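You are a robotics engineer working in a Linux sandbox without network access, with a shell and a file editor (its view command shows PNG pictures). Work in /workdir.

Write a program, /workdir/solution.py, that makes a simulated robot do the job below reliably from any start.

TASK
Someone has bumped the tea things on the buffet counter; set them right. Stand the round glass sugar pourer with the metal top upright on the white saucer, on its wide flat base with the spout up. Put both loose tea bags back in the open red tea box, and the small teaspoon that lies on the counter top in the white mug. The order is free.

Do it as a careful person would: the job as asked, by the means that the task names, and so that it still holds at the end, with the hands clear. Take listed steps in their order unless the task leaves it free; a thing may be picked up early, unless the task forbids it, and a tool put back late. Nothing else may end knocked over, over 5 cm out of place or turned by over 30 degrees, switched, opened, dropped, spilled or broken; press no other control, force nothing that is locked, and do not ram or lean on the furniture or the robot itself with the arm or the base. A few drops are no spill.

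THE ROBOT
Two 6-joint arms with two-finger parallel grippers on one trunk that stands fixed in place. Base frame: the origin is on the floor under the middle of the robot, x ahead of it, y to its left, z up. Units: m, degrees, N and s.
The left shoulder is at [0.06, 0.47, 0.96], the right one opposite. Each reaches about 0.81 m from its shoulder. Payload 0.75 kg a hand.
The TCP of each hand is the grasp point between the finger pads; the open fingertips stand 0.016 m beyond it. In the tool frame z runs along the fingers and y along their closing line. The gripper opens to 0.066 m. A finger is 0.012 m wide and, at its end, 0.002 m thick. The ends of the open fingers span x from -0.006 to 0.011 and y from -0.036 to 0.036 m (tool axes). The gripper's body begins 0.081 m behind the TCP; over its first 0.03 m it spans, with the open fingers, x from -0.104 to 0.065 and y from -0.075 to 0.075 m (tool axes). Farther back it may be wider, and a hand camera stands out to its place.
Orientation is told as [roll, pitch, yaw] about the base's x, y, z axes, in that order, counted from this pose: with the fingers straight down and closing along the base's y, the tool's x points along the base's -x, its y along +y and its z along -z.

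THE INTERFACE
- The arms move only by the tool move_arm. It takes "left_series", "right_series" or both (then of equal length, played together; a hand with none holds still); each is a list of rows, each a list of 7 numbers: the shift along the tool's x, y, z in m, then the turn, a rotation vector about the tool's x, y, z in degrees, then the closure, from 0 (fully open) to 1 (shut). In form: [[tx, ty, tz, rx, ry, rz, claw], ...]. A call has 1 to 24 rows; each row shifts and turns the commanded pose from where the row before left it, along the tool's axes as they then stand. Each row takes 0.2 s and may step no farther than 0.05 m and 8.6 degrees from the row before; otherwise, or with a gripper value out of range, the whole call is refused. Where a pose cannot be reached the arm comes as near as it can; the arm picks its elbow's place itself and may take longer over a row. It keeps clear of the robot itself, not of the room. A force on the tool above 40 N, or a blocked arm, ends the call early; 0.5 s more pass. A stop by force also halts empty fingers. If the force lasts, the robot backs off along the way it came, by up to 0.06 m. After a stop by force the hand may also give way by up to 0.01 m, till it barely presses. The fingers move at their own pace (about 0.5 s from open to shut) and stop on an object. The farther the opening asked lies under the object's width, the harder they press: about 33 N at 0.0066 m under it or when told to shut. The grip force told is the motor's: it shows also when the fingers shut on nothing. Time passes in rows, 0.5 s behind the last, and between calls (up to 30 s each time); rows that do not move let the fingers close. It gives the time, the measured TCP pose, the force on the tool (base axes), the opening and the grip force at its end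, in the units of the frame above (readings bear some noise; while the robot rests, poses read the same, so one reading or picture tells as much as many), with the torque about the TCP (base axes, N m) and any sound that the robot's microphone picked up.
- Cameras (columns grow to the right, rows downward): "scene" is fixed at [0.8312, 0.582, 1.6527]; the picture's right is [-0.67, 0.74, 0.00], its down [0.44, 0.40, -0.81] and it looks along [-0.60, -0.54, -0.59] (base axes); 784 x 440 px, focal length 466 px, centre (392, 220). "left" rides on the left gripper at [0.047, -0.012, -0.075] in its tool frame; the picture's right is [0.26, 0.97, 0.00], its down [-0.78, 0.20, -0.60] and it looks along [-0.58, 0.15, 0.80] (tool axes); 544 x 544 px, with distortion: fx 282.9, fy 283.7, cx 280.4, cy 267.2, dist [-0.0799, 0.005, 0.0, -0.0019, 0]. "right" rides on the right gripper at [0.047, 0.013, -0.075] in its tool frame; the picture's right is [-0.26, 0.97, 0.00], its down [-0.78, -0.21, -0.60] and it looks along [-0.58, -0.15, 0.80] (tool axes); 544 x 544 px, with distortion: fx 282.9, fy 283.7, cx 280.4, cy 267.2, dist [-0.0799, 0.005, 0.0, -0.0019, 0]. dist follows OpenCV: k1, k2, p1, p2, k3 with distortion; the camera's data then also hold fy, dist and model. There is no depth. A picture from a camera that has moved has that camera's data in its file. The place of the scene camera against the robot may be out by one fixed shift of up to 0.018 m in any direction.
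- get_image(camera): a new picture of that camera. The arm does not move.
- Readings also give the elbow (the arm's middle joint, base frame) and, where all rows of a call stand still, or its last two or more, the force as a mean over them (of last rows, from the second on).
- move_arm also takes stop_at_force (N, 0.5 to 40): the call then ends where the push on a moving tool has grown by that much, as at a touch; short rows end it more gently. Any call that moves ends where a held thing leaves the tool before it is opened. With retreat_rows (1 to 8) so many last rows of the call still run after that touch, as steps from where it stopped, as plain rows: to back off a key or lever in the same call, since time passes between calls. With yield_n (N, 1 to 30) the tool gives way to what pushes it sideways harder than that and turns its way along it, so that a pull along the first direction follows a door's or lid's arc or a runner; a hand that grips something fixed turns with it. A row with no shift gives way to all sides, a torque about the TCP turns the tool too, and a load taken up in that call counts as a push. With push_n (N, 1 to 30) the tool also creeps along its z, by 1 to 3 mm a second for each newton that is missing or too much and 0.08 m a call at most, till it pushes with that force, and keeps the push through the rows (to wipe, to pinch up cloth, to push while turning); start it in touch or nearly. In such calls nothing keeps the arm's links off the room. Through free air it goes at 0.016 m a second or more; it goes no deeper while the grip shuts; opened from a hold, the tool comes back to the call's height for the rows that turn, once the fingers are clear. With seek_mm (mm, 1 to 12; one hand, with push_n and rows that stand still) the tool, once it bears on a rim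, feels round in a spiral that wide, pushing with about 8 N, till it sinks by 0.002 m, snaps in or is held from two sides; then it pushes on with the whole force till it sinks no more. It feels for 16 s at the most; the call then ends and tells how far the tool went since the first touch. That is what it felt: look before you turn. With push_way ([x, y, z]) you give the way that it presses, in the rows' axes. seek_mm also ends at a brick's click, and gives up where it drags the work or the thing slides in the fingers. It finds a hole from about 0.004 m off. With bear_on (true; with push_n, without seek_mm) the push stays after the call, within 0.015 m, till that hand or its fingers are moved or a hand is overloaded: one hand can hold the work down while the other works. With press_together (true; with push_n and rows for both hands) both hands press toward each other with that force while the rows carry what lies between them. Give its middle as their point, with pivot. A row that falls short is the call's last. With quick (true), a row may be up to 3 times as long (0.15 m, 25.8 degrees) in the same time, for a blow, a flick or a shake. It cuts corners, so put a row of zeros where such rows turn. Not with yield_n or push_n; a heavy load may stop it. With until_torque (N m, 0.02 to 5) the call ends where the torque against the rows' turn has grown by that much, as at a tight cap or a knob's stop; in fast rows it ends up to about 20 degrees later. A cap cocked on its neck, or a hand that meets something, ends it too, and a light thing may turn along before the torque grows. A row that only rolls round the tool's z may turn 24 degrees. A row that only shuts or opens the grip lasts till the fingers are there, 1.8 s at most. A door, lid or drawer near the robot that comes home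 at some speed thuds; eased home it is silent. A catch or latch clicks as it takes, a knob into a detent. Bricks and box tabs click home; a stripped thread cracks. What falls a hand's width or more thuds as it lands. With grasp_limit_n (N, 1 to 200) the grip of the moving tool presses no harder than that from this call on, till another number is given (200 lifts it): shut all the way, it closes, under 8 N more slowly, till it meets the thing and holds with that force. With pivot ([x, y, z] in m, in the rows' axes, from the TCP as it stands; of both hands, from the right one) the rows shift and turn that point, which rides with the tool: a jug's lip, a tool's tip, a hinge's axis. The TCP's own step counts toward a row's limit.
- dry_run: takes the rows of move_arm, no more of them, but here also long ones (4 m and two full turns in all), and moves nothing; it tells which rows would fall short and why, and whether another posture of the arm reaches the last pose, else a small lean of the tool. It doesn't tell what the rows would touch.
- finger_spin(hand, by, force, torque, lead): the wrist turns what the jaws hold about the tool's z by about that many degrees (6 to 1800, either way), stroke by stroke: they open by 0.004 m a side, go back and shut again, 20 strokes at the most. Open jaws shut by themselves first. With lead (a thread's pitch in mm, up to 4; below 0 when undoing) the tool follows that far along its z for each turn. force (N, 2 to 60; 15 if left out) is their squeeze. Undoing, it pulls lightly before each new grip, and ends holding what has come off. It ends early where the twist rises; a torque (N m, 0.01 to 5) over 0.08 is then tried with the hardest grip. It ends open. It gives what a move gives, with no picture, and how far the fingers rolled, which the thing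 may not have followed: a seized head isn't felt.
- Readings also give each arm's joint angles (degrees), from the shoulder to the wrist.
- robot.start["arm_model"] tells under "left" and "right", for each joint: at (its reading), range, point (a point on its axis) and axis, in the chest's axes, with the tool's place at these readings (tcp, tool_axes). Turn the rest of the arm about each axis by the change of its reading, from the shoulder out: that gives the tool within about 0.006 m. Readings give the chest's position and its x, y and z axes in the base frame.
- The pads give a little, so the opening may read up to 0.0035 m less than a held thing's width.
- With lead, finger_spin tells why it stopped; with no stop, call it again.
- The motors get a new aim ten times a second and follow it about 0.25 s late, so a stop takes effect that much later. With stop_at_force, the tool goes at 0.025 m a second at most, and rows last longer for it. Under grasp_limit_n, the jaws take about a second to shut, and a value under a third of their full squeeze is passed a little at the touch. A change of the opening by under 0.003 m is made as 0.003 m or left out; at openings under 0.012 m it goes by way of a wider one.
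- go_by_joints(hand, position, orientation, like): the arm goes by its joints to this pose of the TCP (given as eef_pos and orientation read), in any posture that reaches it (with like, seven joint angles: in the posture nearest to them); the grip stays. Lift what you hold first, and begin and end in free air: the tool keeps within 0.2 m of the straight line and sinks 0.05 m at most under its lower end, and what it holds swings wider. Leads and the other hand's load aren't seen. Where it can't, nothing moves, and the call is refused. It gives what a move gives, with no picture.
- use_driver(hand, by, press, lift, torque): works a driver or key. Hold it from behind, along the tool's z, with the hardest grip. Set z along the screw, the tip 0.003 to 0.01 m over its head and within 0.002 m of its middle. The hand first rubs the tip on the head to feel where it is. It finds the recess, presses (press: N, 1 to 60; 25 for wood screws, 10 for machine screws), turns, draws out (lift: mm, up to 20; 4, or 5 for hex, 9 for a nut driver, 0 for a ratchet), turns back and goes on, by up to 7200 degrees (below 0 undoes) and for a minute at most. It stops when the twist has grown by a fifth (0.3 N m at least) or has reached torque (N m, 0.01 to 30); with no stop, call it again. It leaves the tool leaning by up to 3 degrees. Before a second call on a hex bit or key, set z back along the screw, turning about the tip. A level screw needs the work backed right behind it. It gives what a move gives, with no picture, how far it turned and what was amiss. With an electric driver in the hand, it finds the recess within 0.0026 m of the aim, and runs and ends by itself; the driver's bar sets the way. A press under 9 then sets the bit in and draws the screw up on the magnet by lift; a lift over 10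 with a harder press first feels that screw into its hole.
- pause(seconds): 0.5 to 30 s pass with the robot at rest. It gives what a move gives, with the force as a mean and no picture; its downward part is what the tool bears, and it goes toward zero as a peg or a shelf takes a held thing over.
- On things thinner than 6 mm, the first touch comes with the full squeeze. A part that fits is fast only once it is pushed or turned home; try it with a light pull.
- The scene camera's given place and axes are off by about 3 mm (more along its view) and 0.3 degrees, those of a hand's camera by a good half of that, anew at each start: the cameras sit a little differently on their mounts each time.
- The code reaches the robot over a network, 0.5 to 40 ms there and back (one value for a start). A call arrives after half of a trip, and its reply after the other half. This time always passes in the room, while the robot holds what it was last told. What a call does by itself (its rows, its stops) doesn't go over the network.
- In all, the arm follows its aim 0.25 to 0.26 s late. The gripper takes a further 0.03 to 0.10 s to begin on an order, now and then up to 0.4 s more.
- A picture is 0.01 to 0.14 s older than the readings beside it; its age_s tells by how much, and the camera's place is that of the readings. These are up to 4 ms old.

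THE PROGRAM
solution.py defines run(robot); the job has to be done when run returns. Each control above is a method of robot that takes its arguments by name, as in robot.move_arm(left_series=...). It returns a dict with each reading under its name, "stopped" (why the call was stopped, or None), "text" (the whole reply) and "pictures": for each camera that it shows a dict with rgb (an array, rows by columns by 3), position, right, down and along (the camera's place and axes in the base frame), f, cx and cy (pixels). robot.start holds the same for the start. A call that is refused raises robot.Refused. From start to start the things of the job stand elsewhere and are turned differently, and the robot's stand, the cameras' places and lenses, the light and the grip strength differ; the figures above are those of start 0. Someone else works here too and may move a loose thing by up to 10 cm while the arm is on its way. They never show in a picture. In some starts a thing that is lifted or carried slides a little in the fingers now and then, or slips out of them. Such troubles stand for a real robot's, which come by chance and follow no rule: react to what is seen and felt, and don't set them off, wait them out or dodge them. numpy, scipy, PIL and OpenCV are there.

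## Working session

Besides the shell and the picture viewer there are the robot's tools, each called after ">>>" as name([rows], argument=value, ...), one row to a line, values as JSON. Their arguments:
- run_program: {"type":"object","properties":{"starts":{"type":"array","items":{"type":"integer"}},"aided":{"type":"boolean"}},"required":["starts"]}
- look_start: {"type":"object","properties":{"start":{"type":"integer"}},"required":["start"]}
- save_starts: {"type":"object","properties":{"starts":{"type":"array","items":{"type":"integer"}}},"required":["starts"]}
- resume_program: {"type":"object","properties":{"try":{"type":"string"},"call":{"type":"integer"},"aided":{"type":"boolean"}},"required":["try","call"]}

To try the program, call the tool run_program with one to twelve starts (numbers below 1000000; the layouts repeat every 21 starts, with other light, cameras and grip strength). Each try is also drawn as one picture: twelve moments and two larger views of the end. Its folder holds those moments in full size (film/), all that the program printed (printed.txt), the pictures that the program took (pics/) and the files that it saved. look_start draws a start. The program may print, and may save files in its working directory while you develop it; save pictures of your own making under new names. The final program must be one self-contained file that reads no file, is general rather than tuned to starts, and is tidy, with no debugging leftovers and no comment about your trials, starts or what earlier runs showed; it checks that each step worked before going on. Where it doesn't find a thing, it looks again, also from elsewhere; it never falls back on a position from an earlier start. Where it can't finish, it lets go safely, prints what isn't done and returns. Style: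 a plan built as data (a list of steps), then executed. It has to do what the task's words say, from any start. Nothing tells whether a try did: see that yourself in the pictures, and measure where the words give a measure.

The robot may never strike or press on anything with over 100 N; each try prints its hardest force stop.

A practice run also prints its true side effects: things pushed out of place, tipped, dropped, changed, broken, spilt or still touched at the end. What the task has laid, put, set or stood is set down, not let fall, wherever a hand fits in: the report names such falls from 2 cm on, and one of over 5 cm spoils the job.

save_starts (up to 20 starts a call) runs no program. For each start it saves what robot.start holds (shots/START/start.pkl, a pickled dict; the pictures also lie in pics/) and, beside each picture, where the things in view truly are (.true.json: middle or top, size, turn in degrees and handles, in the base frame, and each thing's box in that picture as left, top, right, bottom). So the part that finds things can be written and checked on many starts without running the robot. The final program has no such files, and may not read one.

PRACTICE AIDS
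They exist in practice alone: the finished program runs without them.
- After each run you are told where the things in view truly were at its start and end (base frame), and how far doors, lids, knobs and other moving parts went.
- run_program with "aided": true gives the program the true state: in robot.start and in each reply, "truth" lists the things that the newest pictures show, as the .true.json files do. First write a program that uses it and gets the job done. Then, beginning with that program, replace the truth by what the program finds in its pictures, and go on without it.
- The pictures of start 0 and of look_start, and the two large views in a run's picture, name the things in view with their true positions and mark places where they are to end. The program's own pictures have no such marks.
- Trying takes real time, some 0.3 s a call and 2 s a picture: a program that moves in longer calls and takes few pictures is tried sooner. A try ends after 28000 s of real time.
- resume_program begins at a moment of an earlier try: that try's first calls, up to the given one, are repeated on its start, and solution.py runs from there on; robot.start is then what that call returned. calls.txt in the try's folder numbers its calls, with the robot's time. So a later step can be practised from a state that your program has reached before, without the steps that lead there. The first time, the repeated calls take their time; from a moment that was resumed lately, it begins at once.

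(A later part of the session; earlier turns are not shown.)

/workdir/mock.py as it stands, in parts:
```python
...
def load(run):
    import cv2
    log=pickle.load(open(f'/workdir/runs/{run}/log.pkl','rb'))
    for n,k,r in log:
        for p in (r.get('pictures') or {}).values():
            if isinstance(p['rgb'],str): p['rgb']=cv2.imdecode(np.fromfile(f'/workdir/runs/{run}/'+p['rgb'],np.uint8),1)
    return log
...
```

```bash
cd /workdir && cat src/40_shapes.py src/45_find.py; cat sm.sh rp.py lib.py
```

```text
# ---------------------------------------------------------------- shapes of the things

COUNTER = 0.9
LEVEL = Pose(np.zeros(3), np.eye(3))
SAUCER_RADIUS, SAUCER_WELL = 0.075, 0.007
MUG_HEIGHT, MUG_FLOOR = 0.095, 0.007
BOX_HEIGHT, BOX_FLOOR = 0.078, 0.012
POURER_END = 0.0675
MUG_EAR = np.array([[0.044, 0, 0.075], [0.056, 0, 0.077], [0.066, 0, 0.07], [0.071, 0, 0.056]])
SPOON_BACK = np.array([[-0.07, 0, 0.0015], [-0.03, 0, 0.005], [0.024, 0, 0.012]])
SPOON_HANDLE = np.array([[0.024, 0.002, 0.013], [-0.07, 0.005, 0.001], [-0.07, -0.005, 0.001], [0.024, -0.002, 0.013]])


class Edge(NamedTuple):
    """A line on a thing with more of a tone on its left (sign 1), on its right (-1) or on either side (0)."""
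    line: np.ndarray
    tone: tuple
    sign: int
    weight: float = 1.0


def ring(radius, z, count=32):
    angles = np.linspace(0, 2 * np.pi, count + 1)
    return np.c_[radius * np.cos(angles), radius * np.sin(angles), np.full(count + 1, z)]


def rectangle(half_x, half_y, z):
    return np.array([[half_x * i, half_y * j, z] for i, j in ((1, 1), (-1, 1), (-1, -1), (1, -1), (1, 1))])


def elements(line, spacing):
    """Middles and steps of short equal pieces of a line."""
    length = np.r_[0, np.cumsum(np.linalg.norm(np.diff(line, axis=0), axis=1))]
    marks = np.linspace(0, length[-1], max(1, round(length[-1] / spacing)) + 1)
    ends = np.array([np.interp(marks, length, axis) for axis in line.T]).T
    return (ends[1:] + ends[:-1]) / 2, np.diff(ends, axis=0)


def skin(*lines):
    """Points that cover the surface between each line and the next."""
    hoops = [a + (b - a) * share for a, b in zip(lines, lines[1:])
             for share in np.linspace(0, 1, 2 + int(np.linalg.norm(b - a, axis=1).max() / 0.002))]
    return np.concatenate([elements(hoop, 0.002)[0] for hoop in hoops])


def silhouette(eye, *lines):
    """The outline, counter-clockwise, of the convex hull of some lines as seen from a place."""
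    corners = np.concatenate(lines)
    back = unit(eye - corners.mean(0))
    right = unit(np.cross(np.eye(3)[np.abs(back).argmin()], back))
    local = (corners - eye) @ np.array([right, np.cross(back, right), -back]).T
    hull = cv2.convexHull((local[:, :2] / local[:, 2:]).astype(np.float32), returnPoints=False).ravel()
    return corners[np.r_[hull, hull[0]]]


def saucer_edges(eye):
    rim = ring(0.0753, 0.0204)
    return [Edge(rim, PALE, 1), Edge(rim, BRIGHT, 1)]


def mug_edges(eye):
    rim = ring(0.04, MUG_HEIGHT)
    return [Edge(ring(0.036, MUG_HEIGHT), BRIGHT, -1, 2.0), Edge(rim, BRIGHT, 1),
            Edge(silhouette(eye, rim, ring(0.038, 0.003)), PALE, 1)]


def ear_edges(eye):
    """The two sides of the top of the mug's handle."""
    side = 0.0065 * unit(np.cross(eye - MUG_EAR, np.gradient(MUG_EAR, axis=0)))
    return [Edge(line, *look) for line in (MUG_EAR - side, (MUG_EAR + side)[::-1])
            for look in ((PALE, 1), (BRIGHT, 1, 0.5), (BRIGHT, 0))]


def box_edges(eye):
    rim = rectangle(0.0635, 0.025, BOX_HEIGHT)
    outline = silhouette(eye, rim, rectangle(0.066, 0.0327, 0.035), rectangle(0.066, 0.0327, 0))
    walls = [outline[k:k + 2] for k in range(len(outline) - 1) if outline[k:k + 2, 2].min() < BOX_HEIGHT]
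    return [Edge(rim, PALE, 1, 2.0), Edge(outline, BRIGHT, -1)] + [Edge(wall, PALE, -1) for wall in walls]


def bag_edges(eye):
    outer, inner = rectangle(0.028, 0.022, 0.0063), rectangle(0.0215, 0.0155, 0.008)
    return [Edge(outer, PALE, 1), Edge(outer, BRIGHT, 1), Edge(inner, PALE, -1), Edge(inner, BRIGHT, -1)]


def spoon_bowl(size, z, count=16):
    return ring(size, z, count) * [0.0225, 0.0145, 1] + [0.0475, 0, 0]


def spoon_edges(eye):
    return [Edge(line, *look) for line in (spoon_bowl(1.08, 0.008), SPOON_HANDLE)
            for look in ((BRIGHT, -1), (PALE, 1), (BRIGHT, 0))]


def raised_spoon_edges(eye):
    return [Edge(spoon_bowl(1, 0.011), BRIGHT, 0), Edge(SPOON_HANDLE, BRIGHT, -1), Edge(SPOON_HANDLE, BRIGHT, 0)]


def sugar_and_cap(eye):
    return (silhouette(eye, ring(0.0293, -0.0615), ring(0.0265, 0.021)),
            silhouette(eye, ring(0.026, 0.049), ring(0.026, 0.06), ring(0.012, POURER_END)))


def pourer_edges(eye):
    sugar, cap = sugar_and_cap(eye)
    return [Edge(sugar, PALE, 1), Edge(sugar, BRIGHT, 1), Edge(cap, BRIGHT, 0, 0.5), Edge(cap, PALE, 0, 0.5)]


def upright_pourer_edges(eye):
    sugar, cap = sugar_and_cap(eye)
    return [Edge(cap, BRIGHT, 0), Edge(cap, BRIGHT, -1, 0.4), Edge(cap, PALE, 0, 0.5),
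            Edge(sugar, BRIGHT, 0, 0.4), Edge(sugar, PALE, 0, 0.4)]


class Shape(NamedTuple):
    """How a thing looks and rests."""
    edges: callable
    parts: tuple        # surface points of its nearly convex parts
    rest: Pose          # its pose when it rests at the origin
    symmetry: int       # the turn after which it looks the same; 0 if round
    level: float        # the height of its clearest edges
    grain: float        # the size of its details
    enough: float       # the least match that counts as seeing it


SAUCER = Shape(saucer_edges, (skin(ring(0, SAUCER_WELL), ring(0.034, SAUCER_WELL), ring(SAUCER_RADIUS, 0.02)),),
               LEVEL, 0, 0.02, 0.004, 0.3)
MUG = Shape(mug_edges, (skin(ring(0.036, MUG_HEIGHT), ring(0.04, MUG_HEIGHT), ring(0.039, 0)),
                        skin(*(np.r_[MUG_EAR * 1.08, [[0.04, 0, 0.02]]] + [0, y, 0] for y in (-0.007, 0.007)))),
            LEVEL, 0, MUG_HEIGHT, 0.003, 0.24)
BOX = Shape(box_edges, (skin(rectangle(0.0635, 0.025, BOX_HEIGHT), rectangle(0.069, 0.033, BOX_HEIGHT),
                             rectangle(0.069, 0.033, 0)),),
            LEVEL, 180, BOX_HEIGHT, 0.004, 0.22)
BAG = Shape(bag_edges, (skin(rectangle(0.006, 0, 0.01), rectangle(0.028, 0.022, 0.008), rectangle(0.028, 0.022, 0)),),
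            LEVEL, 180, 0.008, 0.002, 0.25)
SPOON = Shape(spoon_edges, (skin(SPOON_BACK + [0, 0.004, 0], SPOON_BACK - [0, 0.004, 0]),
                            skin(spoon_bowl(0, 0), spoon_bowl(1, 0.012))),
              LEVEL, 360, 0.007, 0.003, 0.15)
RAISED_SPOON = SPOON._replace(edges=raised_spoon_edges, enough=0.34)
POURER = Shape(pourer_edges, (skin(ring(0, -POURER_END), ring(0.034, -POURER_END), ring(0.029, 0.02), ring(0.026, 0.05),
                                   ring(0.026, 0.061), ring(0, 0.07)),),
               Pose(UP * 0.031, rot_y(93)), 360, 0.035, 0.005, 0.24)
UPRIGHT_POURER = Shape(upright_pourer_edges, POURER.parts, LEVEL.moved(UP * POURER_END), 0, 0.125, 0.003, 0.16)
# ---------------------------------------------------------------- finding things

class Find(NamedTuple):
    score: float
    pose: Pose


SCORE = operator.attrgetter("score")


def match(shape, pose, views, changes, grain):
    """How well the pictures show a thing at a pose, for each of some small changes (shift, turn) of it."""
    turns = Rotation.from_rotvec(changes[:, 3:]).as_matrix()
    total, weight, expected = np.zeros(len(changes)), 0.0, 1e-9
    for view in views:
        distance = np.linalg.norm(view.pose.p - pose.p)
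        nearness = min(0.3 / distance, 2.0) ** 2
        edges = shape.edges(pose.local(view.pose.p))
        pieces = [elements(edge.line, 0.007) for edge in edges]
        owner = np.repeat(np.arange(len(edges)), [len(middles) for middles, _ in pieces])
        middles, runs = (np.concatenate(part) @ pose.R.T for part in zip(*pieces))
        shares = np.array([edge.weight for edge in edges])[owner] * np.linalg.norm(runs, axis=1)
        expected = shares.sum()
        pixels = view.project(pose.p + middles)
        seen = view.sees(pixels)
        if seen.sum() < 8:
            continue
        along = unit(view.project(pose.p + middles + 0.1 * runs) - pixels)
        spots = view.project(pose.p + changes[:, None, :3] + middles @ turns.transpose(0, 2, 1))
        for k, edge in enumerate(edges):
            mine = seen & (owner == k)
            if not mine.any():
                continue
            rise = sample(view.edges(edge.tone, grain * view.focal[0] / distance), spots[:, mine])
            across = rise[..., 0] * along[mine, 1] - rise[..., 1] * along[mine, 0]
            fit = edge.sign * across if edge.sign else np.abs(across) - np.abs((rise * along[mine]).sum(-1))
            total += nearness * (fit @ shares[mine])
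        weight += nearness * shares[seen].sum()
    return total / (weight + 0.25 * expected)


def refine(shape, pose, views, spread, fineness=0.001, rounds=6):
    """The best fit near a pose; spread is how far to search in x, y, z (m) and about them (degrees)."""
    random = np.random.default_rng(0)
    spread = np.r_[spread[:3], np.radians(spread[3:])]
    for k, grain in enumerate(np.geomspace(max(shape.grain, fineness), fineness, rounds)):
        changes = np.r_[np.zeros((1, 6)), random.normal(size=(90, 6)) * spread * 0.62 ** k]
        change = changes[np.argsort(-match(shape, pose, views, changes, grain))[:4]].mean(0)
        pose = Pose(pose.p + change[:3], turn(change[3:]) @ pose.R)
    return Find(match(shape, pose, views, np.zeros((1, 6)), 0.0015)[0], pose)


def proposals(shape, views, low, high, count, floor):
    """Likely resting poses of a thing in a rectangle, from the edges that the views agree on at its level."""
    cell, border = shape.grain * 0.7, 0.09
    xs, ys = (np.arange(a - border, b + border, cell) for a, b in zip(low, high))
    plane = np.stack(np.broadcast_arrays(xs, ys[:, None], floor + shape.level), -1)
    fields, weight = {BRIGHT: 0, PALE: 0}, 0.3
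    for view in views:
        pixels = view.project(plane)
        rays = view.pose.p - plane
        distance = np.linalg.norm(rays, axis=-1)
        seen = view.sees(pixels)
        share = np.float32(seen * np.minimum(0.3 / distance, 1.5) * np.clip(rays[..., 2] / distance, 0, 1) ** 2)
        weight = weight + share
        for tone in fields:
            top = sample(cv2.GaussianBlur(view.tone(tone), (0, 0), 1.0), pixels)
            fields[tone] = fields[tone] + steps(top, seen, shape.grain / cell) * share[..., None]
    rests = [Pose(np.zeros(3), rot_z(yaw)) @ shape.rest for yaw in np.arange(0, max(shape.symmetry, 1), 7.5)]
    half, scores = round(border / cell), []
    for rest in rests:
        stencils = {tone: np.zeros((2 * half + 1, 2 * half + 1, 2), np.float32) for tone in fields}
        for edge in shape.edges(rest.local(10 * UP)):
            middles, runs = elements(rest.apply(edge.line), cell)
            column, row = (np.round(middles[:, :2] / cell).astype(int) + half).T
            np.add.at(stencils[edge.tone], (row, column), edge.sign * edge.weight * np.c_[-runs[:, 1], runs[:, 0]])
        scores.append(sum(cv2.filter2D(fields[tone][..., k] / weight, -1, stencils[tone][..., k])
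                          for tone in fields for k in (0, 1))[half:-half, half:-half])
    scores = np.array(scores)
    peaks = np.argwhere(scores == ndimage.maximum_filter(scores, (9, 9, 9), mode="wrap"))
    peaks = peaks[np.argsort(-scores[tuple(peaks.T)])[:count]]
    return [rests[k].moved([xs[column + half], ys[row + half], floor]) for k, row, column in peaks]


def standing_places(shape, views, low, high, count, floor):
    """Likely poses of a tall round thing in a rectangle, from trying it everywhere."""
    shifts = np.pad(np.mgrid[-4:5, -4:5].reshape(2, -1).T * 0.006, ((0, 0), (0, 4)))
    finds = []
    for place in itertools.product(*(np.arange(a + 0.024, b + 0.024, 0.054) for a, b in zip(low, high)), [floor]):
        scores = match(shape, shape.rest.moved(place), views, shifts, shape.grain)
        finds.append(Find(scores.max(), shape.rest.moved(place + shifts[scores.argmax(), :3])))
    return [find.pose for find in sorted(finds, key=SCORE)[-count:]]


def nearby(shape, pose, views, distance=0.004):
    """The best fit of a resting thing within about a distance of a pose."""
    return refine(shape, pose, views, [distance, distance, 0, 0, 0, 1100 * distance * bool(shape.symmetry)], rounds=7)


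def search(shape, views, low, high, count, floor=COUNTER):
    """Fits of a resting thing in a rectangle."""
    propose = standing_places if shape is UPRIGHT_POURER else proposals
    return [nearby(shape, pose, views) for pose in propose(shape, views, low, high, count, floor)]


def spoon_in(mug, views):
    """The best fit of a spoon that stands in the mug and leans on its rim."""
    poses = []
    for yaw, slope, roll in itertools.product(range(0, 360, 6), (60, 66, 72), (0, 180)):
        rim = Pose(mug.p + rot_z(yaw) @ [-0.033, 0, MUG_HEIGHT], rot_z(yaw) @ rot_y(slope) @ rot_x(roll))
        poses.append(rim @ LEVEL.moved([(MUG_HEIGHT - MUG_FLOOR) / math.sin(math.radians(slope)) - 0.07, 0, -0.005]))
    poses.sort(key=lambda pose: -match(RAISED_SPOON, pose, views, np.zeros((1, 6)), 0.002)[0])
    return max((refine(RAISED_SPOON, pose, views, [0.002] * 3 + [2] * 3) for pose in poses[:4]), key=SCORE)


def landmark(shape, pose, views):
    """The height of a thing's middle, and where each view that shows the thing well has that point."""
    middle = pose.p * [1, 1, 0] + UP * (pose.p[2] - shape.rest.p[2] + shape.level)
    spots = {}
    for view in views:
        outline = pose.apply(np.concatenate([edge.line for edge in shape.edges(pose.local(view.pose.p))]))
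        if view.sees(view.project(outline)).mean() > 0.8:
            find = refine(shape, pose, [view], [0.003, 0.003, 0, 0, 0, 0], rounds=8)
            if find.score > 0.2:
                local = view.pose.local(middle + find.pose.p - pose.p)
                spots[view] = local[:2] / local[2]
    return middle[2], spots


def with_ear(mug, views):
    """The mug's pose, turned so that its handle lies where the views show it."""
    ear = MUG._replace(edges=ear_edges)
    poses = [Pose(mug.p, rot_z(yaw)) for yaw in range(0, 360, 4)]
    return max(poses, key=lambda pose: match(ear, pose, views, np.zeros((1, 6)), 0.002)[0])
#!/bin/bash
# sm.sh 020 [grep pattern]
for d in /workdir/runs/$1_start*; do echo "== $(basename $d)"; sed -n '/^put the\|^stand/,$p' $d/notes.txt | grep -v TEXT | grep -E "${2:-TROUBLE|STOP|after|route|viewp}" | cut -c1-150; done
"""replay helper: S,job=replay(run); job.seen = [(view,tool,opening,call)]"""
import sys,pickle,numpy as np,mock,runpy,os,cv2
np.set_printoptions(precision=4,suppress=True,linewidth=200)
def replay(run,upto=10**6,file=None):
    S=runpy.run_path(file or (f'/workdir/runs/{run}/solution.py' if os.path.exists(f'/workdir/runs/{run}/solution.py') else '/workdir/solution.py')); S=S['run'].__globals__
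    jobs=[]; J=S['Job']; oi=J.__init__
    def init(s,r): jobs.append(s); s.seen=[]; s.robot=r; oi(s,r)
    J.__init__=init; ol=J.look
    def look(s,a,*x,**k): v=ol(s,a,*x,**k); s.seen.append((v,a.tool,a.opening,len(s.robot.log)-1)); return v
    J.look=look
    S['NOSAVE']=True; log=mock.load(run); os.makedirs('/tmp/mock%d'%os.getpid(),exist_ok=True); os.chdir('/tmp/mock%d'%os.getpid())
    try: S['run'](mock.Mock(S,log,upto,False))
    except mock.Stop: pass
    finally: os.chdir('/workdir')
    return S,jobs[0],log
def overlay(v,shape,pose,col=(0,255,0),im=None):
    im=v.rgb.copy() if im is None else im
    for e in shape.edges(pose.local(v.pose.p)):
        cv2.polylines(im,[v.project(pose.apply(e.line)).round().astype(np.int32)],False,col,1)
    return im
def sheet(ims,cols,scale=1):
    ims=[cv2.resize(i,None,fx=scale,fy=scale,interpolation=cv2.INTER_AREA) for i in ims]; ims+=[ims[0]*0]*(-len(ims)%cols)
    cv2.imwrite('/workdir/pics/m.png',np.vstack([np.hstack(ims[k:k+cols]) for k in range(0,len(ims),cols)])[...,::-1])
import glob,pickle,json,sys,time
for _f in sorted(glob.glob('/workdir/src/*.py')): exec(compile(open(_f).read(),_f,'exec'))
np.set_printoptions(precision=4,suppress=True,linewidth=160)
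CH={'left':Chain([0.06,0.47,0.96]),'right':Chain([0.06,-0.47,0.96])}
def load(n):
    DD=pickle.load(open(f'/workdir/data/{n}.pkl','rb')); V=[]
    for d in DD["views"]:
        v=View.__new__(View); v.__dict__.update(d); v.pose=Pose(*d['pose']); v.mount=Pose(*d['mount']); v.cache={}; V.append(v)
    T={}
    for t in DD["truth"]: T.setdefault(t['name'],[]).append(t)
    return V,T,DD
def sheet(ims,cols,name='pics/m.png'):
    h=max(i.shape[0] for i in ims); w=max(i.shape[1] for i in ims); M=np.zeros((-(-len(ims)//cols)*h,cols*w,3),np.uint8)
    for k,i in enumerate(ims):
        if i.ndim==2: i=np.repeat(i[...,None],3,2)
        M[k//cols*h:k//cols*h+i.shape[0],k%cols*w:k%cols*w+i.shape[1]]=np.clip(i,0,255)
    cv2.imwrite('/workdir/'+name,M[...,::-1])
def centre_of(name,t):
    c=np.array(t['centre'])
    return c+rot_z(t['yaw'])@[-0.019,0,0] if name=='mug' else c
def draw(v,shape,pose,im=None,col=(0,255,0),zoom=1):
    im=v.rgb.copy() if im is None else im
    for e in shape.edges(pose.local(v.pose.p)):
        for p in v.project(pose.apply(elements(e.line,0.005)[0])): cv2.circle(im,tuple(np.round((p+.5)*zoom-.5).astype(int).tolist()),0 if zoom<2 else 1,col,-1)
    return im
def note(*a): pass
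def kept(run):
    D=pickle.load(open(f'/workdir/data/{run}.pkl','rb')); V={}
    for s in D['seen']:
        v=View.__new__(View); d=s['view']; v.__dict__.update(d); v.pose=Pose(*d['pose']); v.mount=Pose(*d['mount']); v.cache={}; v.tool=Pose(*s['tool']); v.truth=s['truth']; v.opening=s['opening']; V[s['call']]=v
    return V,{n:None if p is None else Pose(*p) for n,p in D['things'].items()},D
```

```bash
cd /workdir && cut -c1-220 runs/021_start58/notes.txt | grep -v "^ *find \(saucer\|mug\|tea box\)" | head -190
```

```text
matches {'left': 541, 'right': 770}
  find sugar pourer [0.35 0.32] (array([ 0.537, -0.081,  0.931]), 86) None
  find first tea bag [0.44 0.41] (array([0.349, 0.168, 0.9  ]), 103) None
  find second tea bag [0.41] (array([0.348, 0.247, 0.9  ]), 31) None
  find sugar pourer [0.51 0.39] (array([ 0.537, -0.081,  0.931]), 86) [0.0002 0.5682]
  find first tea bag [0.63 0.49] (array([0.35 , 0.167, 0.9  ]), 103) [0.0011 0.032 ]
  find second tea bag [0.64 0.49 0.49] (array([0.349, 0.246, 0.9  ]), 31) [0.0015 0.2592]
left [ 1.3643 -0.1928  0.0512 -1.4792  1.5687 -0.4206] [-1.1644  0.445   0.1186]
right [ 0.279   0.0768 -0.0316  1.2095 -1.7161  2.1961] [-1.6124 -0.1401  2.2749]
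  find sugar pourer [0.51 0.39 0.33] (array([ 0.537, -0.081,  0.931]), 86) [0.0002 0.0813]
  find first tea bag [0.63 0.49] (array([0.349, 0.167, 0.9  ]), 103) [0.0002 0.1611]
  find second tea bag [0.64 0.49] (array([0.349, 0.245, 0.9  ]), 31) [0.0003 0.0697]
  find teaspoon [0.23] (array([ 0.372, -0.114,  0.9  ]), -177) None
put the first tea bag in the tea box 35
 plan left BagToBox 5.5 [ -0.015 -20.83   -2.82    0.064 180.   ] 0
  find first tea bag [0.7  0.54 0.54] (array([0.35 , 0.166, 0.9  ]), 103) [0.0006 0.2691]
  confirm first tea bag 0.1241 [0.0079 0.0798]
  find first tea bag [0.54 0.3  0.3 ] (array([0.385, 0.1  , 0.9  ]), 101) [0.0752 2.2471]
 plan left BagToBox 4.6 [ 0.016 34.575 -1.958  0.066  0.   ] 0
  find first tea bag [0.72 0.56 0.56] (array([0.386, 0.1  , 0.9  ]), 101) [0.0009 0.0524]
  confirm first tea bag 0.545 [0.0003 0.4287]
  down [-0.  -0.9  3.5] [ 2.9 -0.9  7. ] 109
  shut 0.0 22.9 [-0.3 -0.5  1.6]
  find first tea bag [0.53 0.3  0.26] (array([0.389, 0.105, 0.9  ]), 69) [ 0.0061 32.0339]
  confirm first tea bag 0.4725 [0.0004 2.9371]
  down [ 2.7 -0.6  7.3] [-0.1 -0.2 12.3] 93
  shut 0.0 6.9 [ 3.3 -0.5  6.8]
  find first tea bag [0.73 0.56 0.28] (array([0.392, 0.102, 0.9  ]), 59) [ 0.0041 10.1723]
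  confirm first tea bag 0.5138 [0.0002 0.9115]
  down [ 1.8 -1.1  8.7] [-0.9 -0.7 22. ] 85
  shut 0.0 8.7 [ 1.9 -1.   8.4]
TROUBLE the fingers missed the first tea bag 86
FAULT the fingers missed the first tea bag
  find sugar pourer [0.5  0.38 0.31] (array([ 0.537, -0.081,  0.931]), 86) [0.0005 0.2271]
  find first tea bag [0.61 0.47] (array([0.391, 0.102, 0.9  ]), 58) [0.0012 0.5213]
  find second tea bag [0.59 0.45] (array([0.349, 0.245, 0.9  ]), 31) [0.0004 0.1284]
  find teaspoon [0.25 0.2 ] (array([ 0.373, -0.115,  0.9  ]), -177) [0.0007 0.1301]
put the first tea bag in the tea box 123
 plan left BagToBox 9.3 [  0.016 -12.198  -1.794   0.066   0.   ] 0
 plan left BagToBoxByItsEnds 14.2 [ 0.002 31.2   -0.186  0.066  0.   ] 0
 plan right BagToBox 18.4 [  0.016 -31.438  -3.948   0.063   0.   ] 0
 plan right BagToBoxByItsEnds 292.0 [ 0.002 -4.186 -3.993  0.066  0.   ] 0
  find first tea bag [0.68 0.52] (array([0.392, 0.101, 0.9  ]), 58) [0.0012 0.1742]
  confirm first tea bag 0.5377 [0.0005 0.673 ]
  down [0.4 1.2 2.5] [ 2.1 -2.8  7. ] 72
  shut 0.0023 16.1 [ 0.4  1.4 -0. ]
  escape [-0.0087 -0.005   0.002 ] 2.2172 2.2755
   lifted true-expected [-2. -4. 11.] tilt None op 0.0023
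  release 6.9 [ -0.027   0.008   0.041  40.025 -65.537   1.277] el 58
  viewpoint 8.1531 [ -0.033   -0.1039   0.0023 -13.2593  34.0866  22.5568]
   above true-expected [ -9. -11.   5.] tilt None op 0.0023
  confirm tea box out of sight
  set [-0.8  0.7  0.3] 0.0023 [ 2.9 -3.4  5.6]
   set true-expected [ -9. -11.   4.] tilt None op 0.0023
  viewpoint 8.2739 [ -0.0114  -0.0076   0.0108 -19.5555  34.7418  18.5959]
   after off target [-9. -3.  9.] tilt None call 149
put the second tea bag in the tea box 150
 plan left BagToBox 3.5 [ -0.015 -34.761   0.724   0.065 180.   ] 0
  find second tea bag [0.73 0.56 0.56] (array([0.349, 0.246, 0.9  ]), 31) [0.0007 0.107 ]
  confirm second tea bag 0.5196 [0.0004 0.1804]
  down [-0.6 -1.2  2.4] [ 0.6 -1.7  6.9] 116
  shut 0.0011 15.1 [-0.1 -1.   1.6]
   lifted true-expected [-1. -3. 14.] tilt None op 0.0011
  release 2.3 [  0.025  -0.007   0.007 102.369  69.192 -13.142] el 64
  STOPPED call 165 stopped in row 2 (left hand): the held thing left the tool; the commanded pose is now the measured one
  TEXT 165 ['stopped in row 2 (left hand): the held thing left the tool; the commanded pose is now the measured one']
TROUBLE the left arm stopped: stopped in row 2 (left hand): the held thing left the tool; the commanded pose is now the measured one 166
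FAULT the left arm stopped: stopped in row 2 (left hand): the held thing left the tool; the commanded pose is now the measured one
  find sugar pourer [0.51 0.39 0.34] (array([ 0.537, -0.081,  0.931]), 86) [0.0004 0.2747]
  find second tea bag [0.26] (array([0.601, 0.195, 0.9  ]), 144) None
  find first tea bag [] None None
  find teaspoon [0.3  0.23] (array([ 0.372, -0.114,  0.9  ]), -177) [0.0005 0.1885]
put the second tea bag in the tea box 204
 plan left BagToBox 18.6 [  0.016  17.237   3.994   0.05  180.   ] 0
 plan left BagToBoxByItsEnds 176.0 [ -0.002  -2.762   3.93    0.066 180.   ] 0
 plan right BagToBox 773.5 [  0.012  16.011  -3.921   0.061 180.   ] 0
 plan right BagToBoxByItsEnds 478.0 [ 0.002 44.934  3.86   0.066  0.   ] 0
 plan left BagToBox 18.6 [  0.016  17.237   3.994   0.05  180.   ] 2
 plan left BagToBoxByItsEnds 176.0 [ -0.002  -2.762   3.93    0.066 180.   ] 2
 plan right BagToBox 780.8 [ -0.015  23.602  -3.868   0.05  180.   ] 2
 plan right BagToBoxByItsEnds 478.0 [ 0.002 44.934  3.86   0.066  0.   ] 2
  find second tea bag [0.5  0.38 0.27] (array([0.601, 0.195, 0.9  ]), 145) [0.0008 0.6764]
  confirm second tea bag 0.4254 [0.0009 0.6185]
  down [ 0.6 -0.6  2.4] [ 7.9 -4.6  7.9] 59
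  shut 0.0015 15.3 [-0.5 -0.9  2.1]
  escape [0.0174 0.0101 0.002 ] 5.1975 15.452
   lifted true-expected [ -4. -11.   6.] tilt None op 0.0015
  release 4.8 [ -0.006  -0.009   0.025 -94.478 -62.429   0.687] el 61
   above true-expected [-1. -2.  6.] tilt None op 0.0015
  confirm tea box out of sight
  set [ 0.4  0.5 -0. ] 0.0015 [ 3.1 -1.5  6.4]
   set true-expected [-3. -1.  7.] tilt None op 0.0015
   after off target [-12.  -3.   8.] tilt None call 231
put the teaspoon in the mug 232
 plan right SpoonToMug 5.3 [-0.039 -5.179  5.862  0.029  0.   ] 0
  find teaspoon [0.32 0.24 0.19] (array([ 0.377, -0.113,  0.9  ]), -177) [0.0043 0.0806]
  confirm teaspoon 0.3339 [0.0014 0.5809]
  down [-0.5  1.   0.4] [3.5 4.1 5.3] 58
  shut 0.0076 28.9 [-0.4  0.3 -1.4]
  escape [-0.0087  0.0052  0.002 ] 3.4809 3.5099
   lifted true-expected [-8. -4.  7.] tilt 1 op 0.0076
  release 1.7 [ -0.011  -0.      0.004 143.372 -15.865  -0.887] el 97
   above true-expected [-10.   1.  -4.] tilt 74 op 0.0076
  confirm mug out of sight
  STOPPED call 253 stopped in row 19 (right hand): the held thing left the tool; the commanded pose is now the measured one
  TEXT 253 ['stopped in row 19 (right hand): the held thing left the tool; the commanded pose is now the measured one']
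TROUBLE the right arm stopped: stopped in row 19 (right hand): the held thing left the tool; the commanded pose is now the measured one 254
  spoon in mug 0.3468
   after off target [10. -9. 67.] tilt 60 call 258
stand the sugar pourer on the saucer 259
 plan right PourerToSaucer 29.9 [  0.046 -21.789 -19.976   0.003 -36.353   0.   ] 0
 plan left PourerToSaucer 43.0 [  0.043  49.026 -20.655   0.011  38.844 180.   ] 0
  find sugar pourer [0.61 0.47] (array([ 0.537, -0.081,  0.931]), 86) [0.0005 0.3206]
  confirm sugar pourer 0.3692 [0.0016 0.3531]
  down [-0.1  0.5  1.4] [-3.4 -2.7  4.3] 52
  shut 0.054 5.8 [ 1.5 -1.3 -1.3]
  swing 2.0896 [  0.0298  -0.0131  -0.0179 -41.0667 -24.0003] elbow [52, 51, 51, 53, 59, 67]
  STOPPED call 273 stopped in row 8 (right hand): the held thing left the tool; the commanded pose is now the measured one
  TEXT 273 ['stopped in row 8 (right hand): the held thing left the tool; the commanded pose is now the measured one']
TROUBLE the right arm stopped: stopped in row 8 (right hand): the held thing left the tool; the commanded pose is now the measured one 274
FAULT the right arm stopped: stopped in row 8 (right hand): the held thing left the tool; the commanded pose is now the measured one
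  find sugar pourer [] None None
  find sugar pourer [0.19 0.19 0.16] (array([ 0.523, -0.103,  0.968]), 0) None
  find first tea bag [] None None
  find second tea bag [] None None
stand the sugar pourer on the saucer 315
 plan right PourerToSaucer 1.1 [  0.047 -30.63   -0.533   0.013  19.78  180.   ] 0
  find sugar pourer [0.32 0.24] (array([ 0.521, -0.103,  0.968]), 0) [0.0018 0.    ]
  confirm sugar pourer 0.2775 [0.0014 0.    ]
  down [-0.3  0.1  1. ] [-3.7 -3.1  1.9] 64
  shut 0.0536 7.1 [ 0.5 -0.2 -0.4]
  swing 0.6385 [ 0.008  -0.0107 -0.0044 35.0054 -1.0208] elbow [64, 63, 64, 65, 66, 67]
   lifted true-expected [ 2. -5.  0.] tilt 4 op 0.0532
  release 0.4 [-147.196   33.027] el 62
   above true-expected [ 3. -3.  0.] tilt 2 op 0.0532
  confirm saucer 0.2043 [0.0015 0.    ]
  release 0.3 [-147.261   32.785] el 62
   above true-expected [ 3. -4. -6.] tilt 2 op 0.0532
  set [1.9 0.3 6.4] 0.0532 [15.3 23.   6. ]
   set true-expected [ 1. -4. -7.] tilt 1 op 0.0532
  find sugar pourer [0.45 0.35 0.35] (array([ 0.443, -0.004,  0.974]), 0) [0.0052 0.    ]
   after off target [ 3. -4. 74.] tilt 0 call 355
  find sugar pourer [] None None
  find sugar pourer [0.3  0.23 0.23] (array([ 0.443, -0.003,  0.974]), 0) [0.0016 0.    ]
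  find first tea bag [] None None
  find second tea bag [] None None
rss 740 cpu 216
```

```bash
cd /workdir && cat > t1.py <<'E'
import mock,numpy as np,sys
np.set_printoptions(precision=3,suppress=True,linewidth=200)
log=mock.load(sys.argv[1])
W={}
for i,(n,k,r) in enumerate(log):
    for t in r.get('truth') or []:
        if 'centre' not in t: continue
        key=t['name']
        c=np.array(t['centre'])
        L=W.setdefault(key,[])
        d=[np.linalg.norm(c-o) for o in L]
        if not d or min(d)>.003:
            L.append(c)
            if i>0 and (key in('prune','tea box','bowl') or 'spoon' in key or 'bowl' in key) : print(i,round(r.get('time',0) or 0),key,c,t.get('tilt'),t.get('yaw'), 'new' if not d else round(min(d)*1000))
print({k:len(v) for k,v in W.items()})
E
python3 t1.py 021_start58 | head -90; cat mock.py | head -60
```

```text
2 6 prune [0.44  0.376 0.957] 7 -150.0 new
2 6 prune [0.467 0.394 0.95 ] 15 -178.0 33
2 6 prune [0.479 0.372 0.948] 45 174.0 25
2 6 prune [0.502 0.38  0.956] 6 178.0 26
3 8 prune [0.469 0.355 0.941] 2 177.0 21
3 8 prune spoon [0.48  0.291 0.962] 34 -83.0 new
4 0 prune [0.425 0.353 0.948] 19 -110.0 29
4 0 prune [0.441 0.384 0.941] 13 -159.0 18
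5 11 prune [0.498 0.314 0.93 ] 26 29.0 51
5 11 prune [0.46  0.308 0.929] 25 9.0 38
5 11 handled bowl [0.474 0.304 0.937] 0 -88.0 new
5 11 prune [0.511 0.337 0.927] 38 54.0 27
5 11 prune [0.43  0.333 0.932] 48 -52.0 26
6 0 prune [0.486 0.323 0.918] 11 51.0 19
6 0 prune [0.519 0.366 0.942] 21 100.0 26
7 14 prune [0.47  0.355 0.925] 15 168.0 16
10 0 prune [0.456 0.324 0.919] 14 -20.0 19
10 0 prune [0.444 0.35  0.918] 12 -92.0 26
13 26 strawberry yoghurt bowl [ 0.732 -0.108  0.951] 0 -64.0 new
36 0 prune [0.507 0.371 0.928] 20 123.0 19
37 105 blue-rimmed bowl [0.439 0.078 0.719] 1 149.0 new
37 105 blue-rimmed bowl [0.441 0.24  0.719] 0 29.0 162
42 120 blue-rimmed bowl [0.439 0.078 0.696] 0 119.0 23
48 128 blue-rimmed bowl [0.439 0.078 0.674] 0 89.0 22
57 146 tea box [0.533 0.127 0.939] 0 -1.0 5
65 153 tea box [0.537 0.126 0.939] 0 -2.0 4
65 153 prune [0.48  0.373 0.939] 75 165.0 9
66 155 tea box [0.54  0.125 0.939] 0 -2.0 3
66 155 prune spoon [0.485 0.291 0.962] 34 -77.0 5
66 155 handled bowl [0.477 0.304 0.937] 0 -82.0 3
66 155 prune [0.511 0.34  0.927] 39 60.0 3
66 155 prune [0.436 0.371 0.957] 9 -145.0 6
66 155 prune [0.477 0.373 0.939] 76 168.0 3
67 158 prune [0.467 0.352 0.942] 2 -177.0 4
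70 163 prune [0.515 0.369 0.942] 20 107.0 5
70 163 prune [0.496 0.378 0.955] 26 -178.0 6
71 167 prune [0.461 0.392 0.95 ] 16 -170.0 6
72 0 prune [0.423 0.346 0.948] 20 -102.0 7
72 0 prune [0.436 0.378 0.941] 13 -153.0 8
73 172 prune spoon [0.491 0.303 0.959] 30 -64.0 14
73 172 prune [0.451 0.353 0.945] 22 -176.0 16
73 172 prune [0.439 0.371 0.956] 23 -151.0 3
73 172 prune [0.474 0.372 0.938] 47 -169.0 3
74 173 tea box [0.544 0.123 0.939] 0 -2.0 4
76 0 prune [0.493 0.372 0.953] 32 -157.0 7
77 176 prune spoon [0.492 0.299 0.958] 27 -64.0 4
77 176 handled bowl [0.479 0.301 0.937] 4 -81.0 4
77 176 prune [0.452 0.35  0.948] 24 -176.0 4
77 176 prune [0.441 0.367 0.961] 26 -151.0 7
77 176 prune [0.475 0.369 0.943] 45 -166.0 6
77 176 prune [0.494 0.368 0.957] 37 -157.0 6
78 177 tea box [0.547 0.122 0.938] 0 -2.0 3
79 179 prune spoon [0.496 0.289 0.954] 20 -65.0 11
79 179 handled bowl [0.481 0.296 0.935] 15 -83.0 6
79 179 prune [0.459 0.339 0.953] 22 177.0 14
79 179 prune [0.513 0.332 0.93 ] 49 59.0 6
79 179 prune [0.445 0.354 0.966] 33 -156.0 14
79 179 prune [0.48  0.358 0.948] 45 -165.0 13
81 182 tea box [0.55  0.12  0.938] 0 -2.0 4
85 189 prune [0.455 0.351 0.942] 11 177.0 5
85 189 prune [0.441 0.37  0.95 ] 19 -159.0 6
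85 189 prune [0.477 0.369 0.935] 51 -178.0 5
85 189 prune [0.496 0.365 0.95 ] 41 -154.0 8
87 192 prune [0.469 0.385 0.95 ] 21 -171.0 9
93 206 prune [0.5   0.316 0.931] 24 35.0 3
93 206 prune [0.467 0.305 0.93 ] 27 20.0 8
93 206 prune [0.435 0.322 0.933] 45 -60.0 12
95 209 prune [0.423 0.343 0.946] 29 -101.0 4
95 209 prune [0.461 0.32  0.92 ] 20 -6.0 6
98 0 prune [0.443 0.342 0.92 ] 20 -89.0 8
101 221 prune [0.489 0.326 0.919] 12 66.0 4
173 0 prune [0.441 0.379 0.933] 20 -160.0 9
207 487 prune spoon [0.493 0.306 0.957] 29 -64.0 4
207 487 prune [0.47  0.387 0.953] 23 -163.0 4
209 489 prune spoon [0.49  0.313 0.962] 12 -66.0 9
209 489 prune [0.5   0.368 0.955] 51 -160.0 6
209 489 prune [0.458 0.36  0.962] 29 168.0 15
209 489 prune [0.478 0.379 0.963] 40 -138.0 15
209 489 prune [0.495 0.39  0.966] 56 172.0 16
213 492 prune [0.517 0.365 0.938] 19 104.0 5
213 492 prune [0.5   0.369 0.925] 42 145.0 8
213 492 prune [0.459 0.36  0.967] 32 165.0 5
213 492 prune [0.482 0.379 0.967] 40 -138.0 6
213 492 prune [0.462 0.386 0.928] 32 179.0 21
214 494 prune spoon [0.49  0.313 0.965] 1 -66.0 3
214 494 prune [0.469 0.34  0.923] 88 35.0 15
214 494 prune [0.46  0.358 0.977] 38 162.0 10
214 494 prune [0.49  0.385 0.937] 55 -123.0 16
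217 501 prune spoon [0.493 0.313 0.963] 10 -65.0 3
217 501 prune [0.462 0.359 0.966] 33 161.0 3
"""mock.py RUN [upto]: replays a recorded run through solution.py (first `upto` calls), then goes on kinematically."""
import sys,pickle,copy,os,runpy,numpy as np
from scipy.spatial.transform import Rotation
class Stop(BaseException): pass
def load(run):
    import cv2
    log=pickle.load(open(f'/workdir/runs/{run}/log.pkl','rb'))
    for n,k,r in log:
        for p in (r.get('pictures') or {}).values():
            if isinstance(p['rgb'],str): p['rgb']=cv2.imdecode(np.fromfile(f'/workdir/runs/{run}/'+p['rgb'],np.uint8),1)
    return log
class Mock:
    class Refused(Exception): pass
    def __init__(s,S,log,upto,kinematic=True):
        s.S=S; s.log=log; s.start=log[0][2]; s.i=0; s.upto=min(upto,len(log)-1); s.last=s.start; s.kinematic=kinematic; s.cmd={}
        s.ch={h:S['Chain']([0.06,y,0.96]) for h,y in (('left',.47),('right',-.47))}
    def pose(s,h,r=None):
        r=r or s.last; return s.S['Pose'](np.array(r[h+'_eef_pos']),Rotation.from_euler('xyz',r[h+'_orientation'],degrees=True).as_matrix()@s.S['DOWNWARD'])
    def put(s,h,P):
        r=dict(s.last); q=s.ch[h].solve(P); r['stopped']=None; r['text']=''; s.cmd[h]=P
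        if q[2]<0: print('MOCK unreachable'); return r
        A=s.S['Arm'].__new__(s.S['Arm']); A.chain=s.ch[h]; m,w=A.dead_band(q); sg=np.array([1,1,1,1,1,1] if s.start['arm_model'][h]['axis'][0][2]>0 else [-1,1,1,-1,1,-1]); q=np.clip(np.delete(r[h+'_joint angles'],2)*sg,q+m-w,q+m+w); P=s.ch[h].pose(q)
        r[h+'_eef_pos']=P.p; r[h+'_orientation']=Rotation.from_matrix(P.R@s.S['DOWNWARD']).as_euler('xyz',degrees=True); r[h+'_joint angles']=list(np.insert(q*sg,2,0)); s.last=r; return r
    def __getattr__(s,n):
        def f(**k):
            if s.i<s.upto and s.log[s.i+1][0]==n:
                s.i+=1; r=s.log[s.i][2]
                if 'left_eef_pos' in r: s.last=r
                return r
            if s.upto: print('MOCK replay ends at',s.i,n); s.upto=0
            if not s.kinematic: raise Stop()
            if n=='get_image':
                h=k['camera']; p=dict(s.start['pictures'][h])
                if h!='scene':
                    V=s.S['View'](p).pose; V=s.pose(h)@s.pose(h,s.start).inverse()@V
                    p.update(position=V.p,right=V.R[:,0],down=V.R[:,1],along=V.R[:,2])
                return dict(pictures={h:p},text='',truth=s.start.get('truth'))
            if n=='go_by_joints': return s.put(k['hand'],s.S['Pose'](np.array(k['position']),Rotation.from_euler('xyz',k['orientation'],degrees=True).as_matrix()@s.S['DOWNWARD']))
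            r=s.last
            for h in('left','right'):
                if h+'_series' in k:
                    P=s.cmd.get(h) or s.pose(h); assert 0<len(k[h+'_series'])<=24
                    for w in k[h+'_series']:
                        assert np.linalg.norm(w[:3])<=.05 and np.linalg.norm(w[3:6])<=8.6 and 0<=w[6]<=1,w
                        P=P@s.S['Pose'](np.array(w[:3]),s.S['turn'](np.radians(w[3:6]))); r=s.put(h,P)
                    r[h+'_gripper_width']=0.066*(1-w[6])
            return r
        return f
def replay(run,upto=10**6,kinematic=True,file='/workdir/solution.py'):
    S=runpy.run_path(file); S=S['run'].__globals__
    S['NOSAVE']=True; log=load(run); os.makedirs('/tmp/mock',exist_ok=True); os.chdir('/tmp/mock')
    try: S['run'](Mock(S,log,upto,kinematic))
    except Stop: pass
    finally: os.chdir('/workdir')
    return S
if __name__=='__main__':
    try: replay(sys.argv[1],int(sys.argv[2]) if len(sys.argv)>2 else 10**6,len(sys.argv)<4)
    finally: print(open('/tmp/mock/notes.txt').read()[-3000:])
```

```bash
cd /workdir && for s in 42 45 56; do echo == $s; sed -n '/^put the/,$p' runs/021_start$s/notes.txt | cut -c1-170 | grep -v "^ *find \(saucer\|mug\|tea box\)" | grep -E "^put|^stand|plan|down|shut|set |spoon in|FAULT|confirm|after" | head -60; done
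```

```text
== 42
put the first tea bag in the tea box 35
 plan left BagToBox 3.8 [ 0.016 32.596  1.463  0.066  0.   ] 0
  confirm first tea bag 0.0591 [0.0076 0.9763]
 plan left BagToBox 5.2 [ 0.016  7.597 -1.558  0.066  0.   ] 0
  confirm first tea bag 0.5463 [0.0006 0.1788]
  down [ 0.  -0.9 -0.1] [ 6.3 -5.2  9.3] 90
  shut 0.0021 13.2 [-0.7 -1.4 -0.7]
  confirm tea box out of sight
  set [ 0.5 -0.  -0.7] 0.0021 [ 1.3 -3.2  5.4]
   set true-expected [-7.  2.  5.] tilt None op 0.0021
   after off target [ 13. -12.  24.] tilt None call 67
put the second tea bag in the tea box 68
 plan left BagToBox 3.3 [ -0.016 -34.804   0.315   0.064 180.   ] 0
  confirm second tea bag 0.5219 [0.0002 0.2926]
  down [-1.4  0.7  0.3] [ 0.9 -2.   5.7] 134
  shut 0.0021 12.8 [-1.3  0.4 -0.9]
  confirm tea box 0.4161 [0.0031 0.786 ]
  set [-0.5 -0.2 -1.8] 0.0018 [ 3.7 -1.1  6.2]
   set true-expected [-2.  2.  3.] tilt None op 0.0018
   after off target [3. 5. 8.] tilt None call 94
put the teaspoon in the mug 95
 plan right SpoonToMug 4.8 [ -0.034  -8.765  10.534   0.03  180.   ] 0
  confirm teaspoon 0.2696 [0.0031 2.417 ]
  down [0.4 1.2 2.8] [16.4 21.4  2.4] 61
  shut 0.007 21.7 [ 0.3 -1.  -0.4]
  confirm mug out of sight
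  spoon in mug 0.5382
   after off target [22. -8. 70.] tilt 108 call 122
stand the sugar pourer on the saucer 123
 plan right PourerToSaucer 6.5 [  0.043 -16.656 -12.711   0.007  27.561   0.   ] 0
  confirm sugar pourer 0.4209 [0.0009 2.2465]
  down [-0.1 -0.1  1.4] [3.  4.7 7.4] 58
  shut 0.0542 6.3 [ 0.4 -0.6  0.9]
  confirm saucer out of sight
  set [-0.1  1.3  6.4] 0.0532 [14.6 21.3  7.6]
   set true-expected [ 6.  2. -6.] tilt 3 op 0.0532
   after off target [ 5.  9. 74.] tilt 0 call 153
== 45
put the first tea bag in the tea box 35
 plan left BagToBox 7.9 [ 0.008 21.31   0.767  0.066  0.   ] 0
  confirm first tea bag 0.5438 [0.0001 0.2178]
  down [ 0.5  0.2 -1.3] [-2.4  1.1  5. ] 96
  shut 0.0022 16.5 [ 2.3  0.7 -1.3]
  confirm tea box 0.2967 [0.0006 0.2539]
  set [ 1.4 -0.9 -1.3] 0.0022 [ 5.  -1.5  6.7]
   set true-expected [-9. 23.  6.] tilt None op 0.0022
   after off target [23.  5. 12.] tilt None call 63
put the second tea bag in the tea box 64
 plan left BagToBox 7.5 [  0.015  30.323  -0.002   0.066 180.   ] 0
  confirm second tea bag 0.5297 [0.0009 0.2353]
  down [-0.2 -0.9  0.9] [ 1.4 -2.1  7.8] 127
  shut 0.002 16.0 [ 0.1  0.2 -0.3]
  confirm tea box out of sight
  set [-0.3 -0.3  0. ] 0.0018 [ 3.8 -1.9  5.5]
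   set true-expected [-8. 17.  3.] tilt None op 0.0018
   after off target [27.  5. 12.] tilt None call 85
put the teaspoon in the mug 86
 plan right SpoonToMug 3.3 [ -0.041 -36.07   -1.481   0.03  180.   ] 0
  confirm teaspoon 0.2567 [0.0026 2.0239]
  down [-0.5  1.1  0.5] [-0.1  3.7  6.7] 100
  shut 0.0075 33.8 [-0.4  0.2 -0. ]
  confirm mug out of sight
  set [-0.2  0.3  0.6] 0.0075 [1.7 0.6 7.9]
   set true-expected [-5. -2. -3.] tilt 79 op 0.0075
  spoon in mug 0.5099
   after off target [ 8. 23. 70.] tilt 67 call 114
stand the sugar pourer on the saucer 115
 plan right PourerToSaucer 18.3 [  0.047 -23.442 -23.792   0.003  57.554   0.   ] 0
 plan left PourerToSaucer 52.1 [  0.052  27.908 -38.99    0.003  19.413 180.   ] 0
  confirm sugar pourer 0.3818 [0.0012 1.0772]
  down [-0.2  1.   2.2] [2.2 3.5 6.8] 49
  shut 0.0535 7.1 [ 0.2  0.2 -0.8]
  confirm saucer out of sight
  set [-0.5 -0.3  5.5] 0.0532 [19.1 21.1  4.6]
   set true-expected [-8.  1. -3.] tilt 6 op 0.0532
   after off target [-9. -2. 76.] tilt 4 call 143
== 56
put the first tea bag in the tea box 35
 plan left BagToBox 2.8 [ -0.016 -31.726  -0.565   0.065 180.   ] 0
  confirm first tea bag 0.5278 [0.0001 0.1164]
  down [ 0.2 -0.4  0.5] [ 2.1 -0.7  7.6] 142
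  shut 0.0019 14.4 [ 0.1 -1.   0.2]
  confirm tea box 0.4356 [0.002  0.8843]
  set [-0.1  0.8 -3. ] 0.0019 [ 5.5 -2.9  6.6]
   set true-expected [ 2. 11.  2.] tilt None op 0.0019
   after off target [-6. -4. 25.] tilt None call 59
put the second tea bag in the tea box 60
 plan left BagToBox 3.6 [ -0.014 -35.865  -1.39    0.063 180.   ] 0
  confirm second tea bag 0.529 [0.0001 0.2792]
  down [0.5 0.3 0.8] [ 0.6 -4.7  6.1] 88
  shut 0.0019 14.8 [ 0.2  0.5 -0.9]
  confirm tea box 0.4191 [0.0017 0.6562]
  set [ 0.1  0.2 -1.3] 0.0019 [ 3.4 -2.7  7. ]
   set true-expected [ 0. 13.  2.] tilt None op 0.0019
   after off target [-4. -4. 24.] tilt None call 83
put the teaspoon in the mug 84
 plan right SpoonToMug 9.9 [ -0.039   5.268   9.476   0.03  180.   ] 0
 plan left SpoonToMug 23.1 [ -0.014  43.016  12.638   0.03  180.   ] 0
  confirm teaspoon 0.0151 [0.0039 1.3653]
 plan right SpoonToMug 11.0 [ -0.036  22.242  12.453   0.02  180.   ] 0
 plan left SpoonToMug 19.9 [ -0.041  34.635  13.936   0.027 180.   ] 0
 plan right SpoonToMug 25.0 [  0.01   47.94    2.828   0.016 180.   ] 0
 plan left SpoonToMug 28.5 [  0.011  47.278  12.626   0.024 180.   ] 0
  confirm teaspoon 0.1776 [0.0018 1.4876]
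  down [0.  0.6 1.1] [0.  2.6 6. ] 100
  shut 0.0043 24.2 [-0.4  0.6  3.6]
  set [0.2 0.2 0.2] 0.0043 [1.3 2.8 6.2]
   set true-expected [-4.  4.  8.] tilt 10 op 0.0043
FAULT the teaspoon needs another grip
put the teaspoon in the mug 149
 plan right SpoonToMug 10.3 [ -0.037  13.213   9.928   0.027 180.   ] 0
 plan left SpoonToMug 25.5 [ -0.007  29.473  13.2     0.028 180.   ] 0
  confirm teaspoon 0.3286 [0.0016 0.6125]
  down [-0.6  0.1  0.6] [18.5 23.9  1. ] 56
  shut 0.0068 24.2 [-0.4  0.2 -0.7]
  confirm mug out of sight
  set [0.  0.  0.3] 0.0068 [2.5 1.8 5.7]
   set true-expected [-1.  5. -0.] tilt 70 op 0.0068
  spoon in mug 0.2587
  spoon in mug 0.2861
   after off target [23.  1. 71.] tilt 68 call 175
FAULT the teaspoon is not seen at the mug
stand the sugar pourer on the saucer 211
 plan right PourerToSaucer 36.2 [  0.043 -25.958 -20.712   0.003  29.235   0.   ] 0
 plan left PourerToSaucer 23.5 [  0.043  59.9     3.507   0.008  37.786 180.   ] 0
 plan right PourerToSaucer 36.2 [  0.043 -25.958 -20.712   0.003  29.235   0.   ] 1
 plan left PourerToSaucer 23.5 [  0.043  59.9     3.507   0.008  37.786 180.   ] 1
  confirm sugar pourer 0.2126 [0.0079 0.4028]
  down [ 0.2  0.2 -0.1] [ 6.  -3.   6.7] 51
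  shut 0.058 6.0 [ 0.2  0.3 -2.5]
   after off target [ 84. -67.  67.] tilt 0 call 247
FAULT the sugar pourer is not seen at the saucer
stand the sugar pourer on the saucer 283
 plan right PourerToSaucer 1.6 [  0.047 -41.674   0.224   0.013  25.946   0.   ] 0
  confirm sugar pourer 0.255 [0.0015 0.    ]
  down [-0.4 -0.4 -0.7] [ 0.5 -0.8  5.5] 63
  shut 0.0539 4.9 [ 0.7 -0.9 -2.6]
```

```bash
cd /workdir && sed -n '50,90p;203,218p' runs/021_start58/calls.txt | cut -c1-140; ls runs/021_start58/film runs/021_start58/pics | head -100 | tr '\n' ' '
```

```text
50 132.3 s move_arm
51 134.0 s move_arm
52 135.8 s move_arm
53 138.0 s move_arm
54 138.1 s get_image
55 143.9 s move_arm
56 145.1 s move_arm
57 146.2 s move_arm
58 147.1 s move_arm
59 148.0 s move_arm
60 148.0 s get_image
61 149.6 s move_arm
62 150.5 s move_arm
63 151.4 s move_arm
64 152.3 s move_arm
65 153.3 s move_arm
66 155.0 s move_arm
67 158.3 s move_arm
68 159.2 s move_arm
69 161.6 s move_arm
70 163.3 s move_arm
71 166.8 s move_arm
72 166.8 s get_image
73 172.2 s move_arm
74 173.1 s move_arm
75 174.0 s move_arm
76 174.1 s get_image
77 175.8 s move_arm
78 177.3 s move_arm
79 179.1 s move_arm
80 180.0 s move_arm
81 181.7 s move_arm
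82 185.0 s move_arm
83 185.9 s move_arm
84 187.4 s move_arm
85 189.2 s move_arm
86 190.3 s move_arm
87 192.0 s move_arm
88 196.1 s move_arm
89 196.8 s go_by_joints
90 202.3 s move_arm
203 448.8 s move_arm
204 482.9 s move_arm
205 483.0 s get_image
206 485.8 s move_arm
207 486.9 s move_arm
208 486.9 s get_image
209 488.7 s move_arm
210 489.6 s move_arm
211 490.5 s move_arm
212 491.5 s move_arm
213 492.4 s move_arm
214 493.9 s move_arm
215 497.3 s move_arm
216 498.2 s move_arm
217 500.6 s move_arm
218 500.6 s get_image
runs/021_start58/film: 00_0s.png 01_29s.png 02_58s.png 03_123s.png 04_162s.png 05_202s.png 06_255s.png 07_344s.png 08_429s.png 09_574s.png 10_717s.png 11_849s.png  runs/021_start58/pics: 000_left.json 000_left.png 000_right.json 000_right.png 000_scene.json 000_scene.png 005_left.json 005_left.png 007_left.json 007_left.png 010_left.json 010_left.png 012_left.json 012_left.png 015_left.json 015_left.png 017_left.json 017_left.png 020_left.json 020_left.png 027_right.json 027_right.png 029_right.json 029_right.png 032_right.json 032_right.png 034_right.json 034_right.png 037_right.json 037_right.png 039_right.json 039_right.png 042_right.json 042_right.png 046_left.json 046_left.png 048_left.json 048_left.png 050_left.json 050_left.png 054_left.json 054_left.png 058_left.json 058_left.png 067_left.json 067_left.png 074_left.json 074_left.png 088_left.json 088_left.png 093_left.json 093_left.png 112_left.json 112_left.png 114_left.json 114_left.png 116_left.json 116_left.png 119_left.json 119_left.png 121_left.json 121_left.png 123_left.json 123_left.png 125_left.json 125_left.png 131_right.json 131_right.png 133_right.json 133_right.png 136_right.json 136_right.png 138_right.json 138_right.png 140_right.json 140_right.png 142_right.json 142_right.png 145_right.json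 145_right.png 149_left.json 149_left.png 154_left.json 154_left.png 164_left.json 
```

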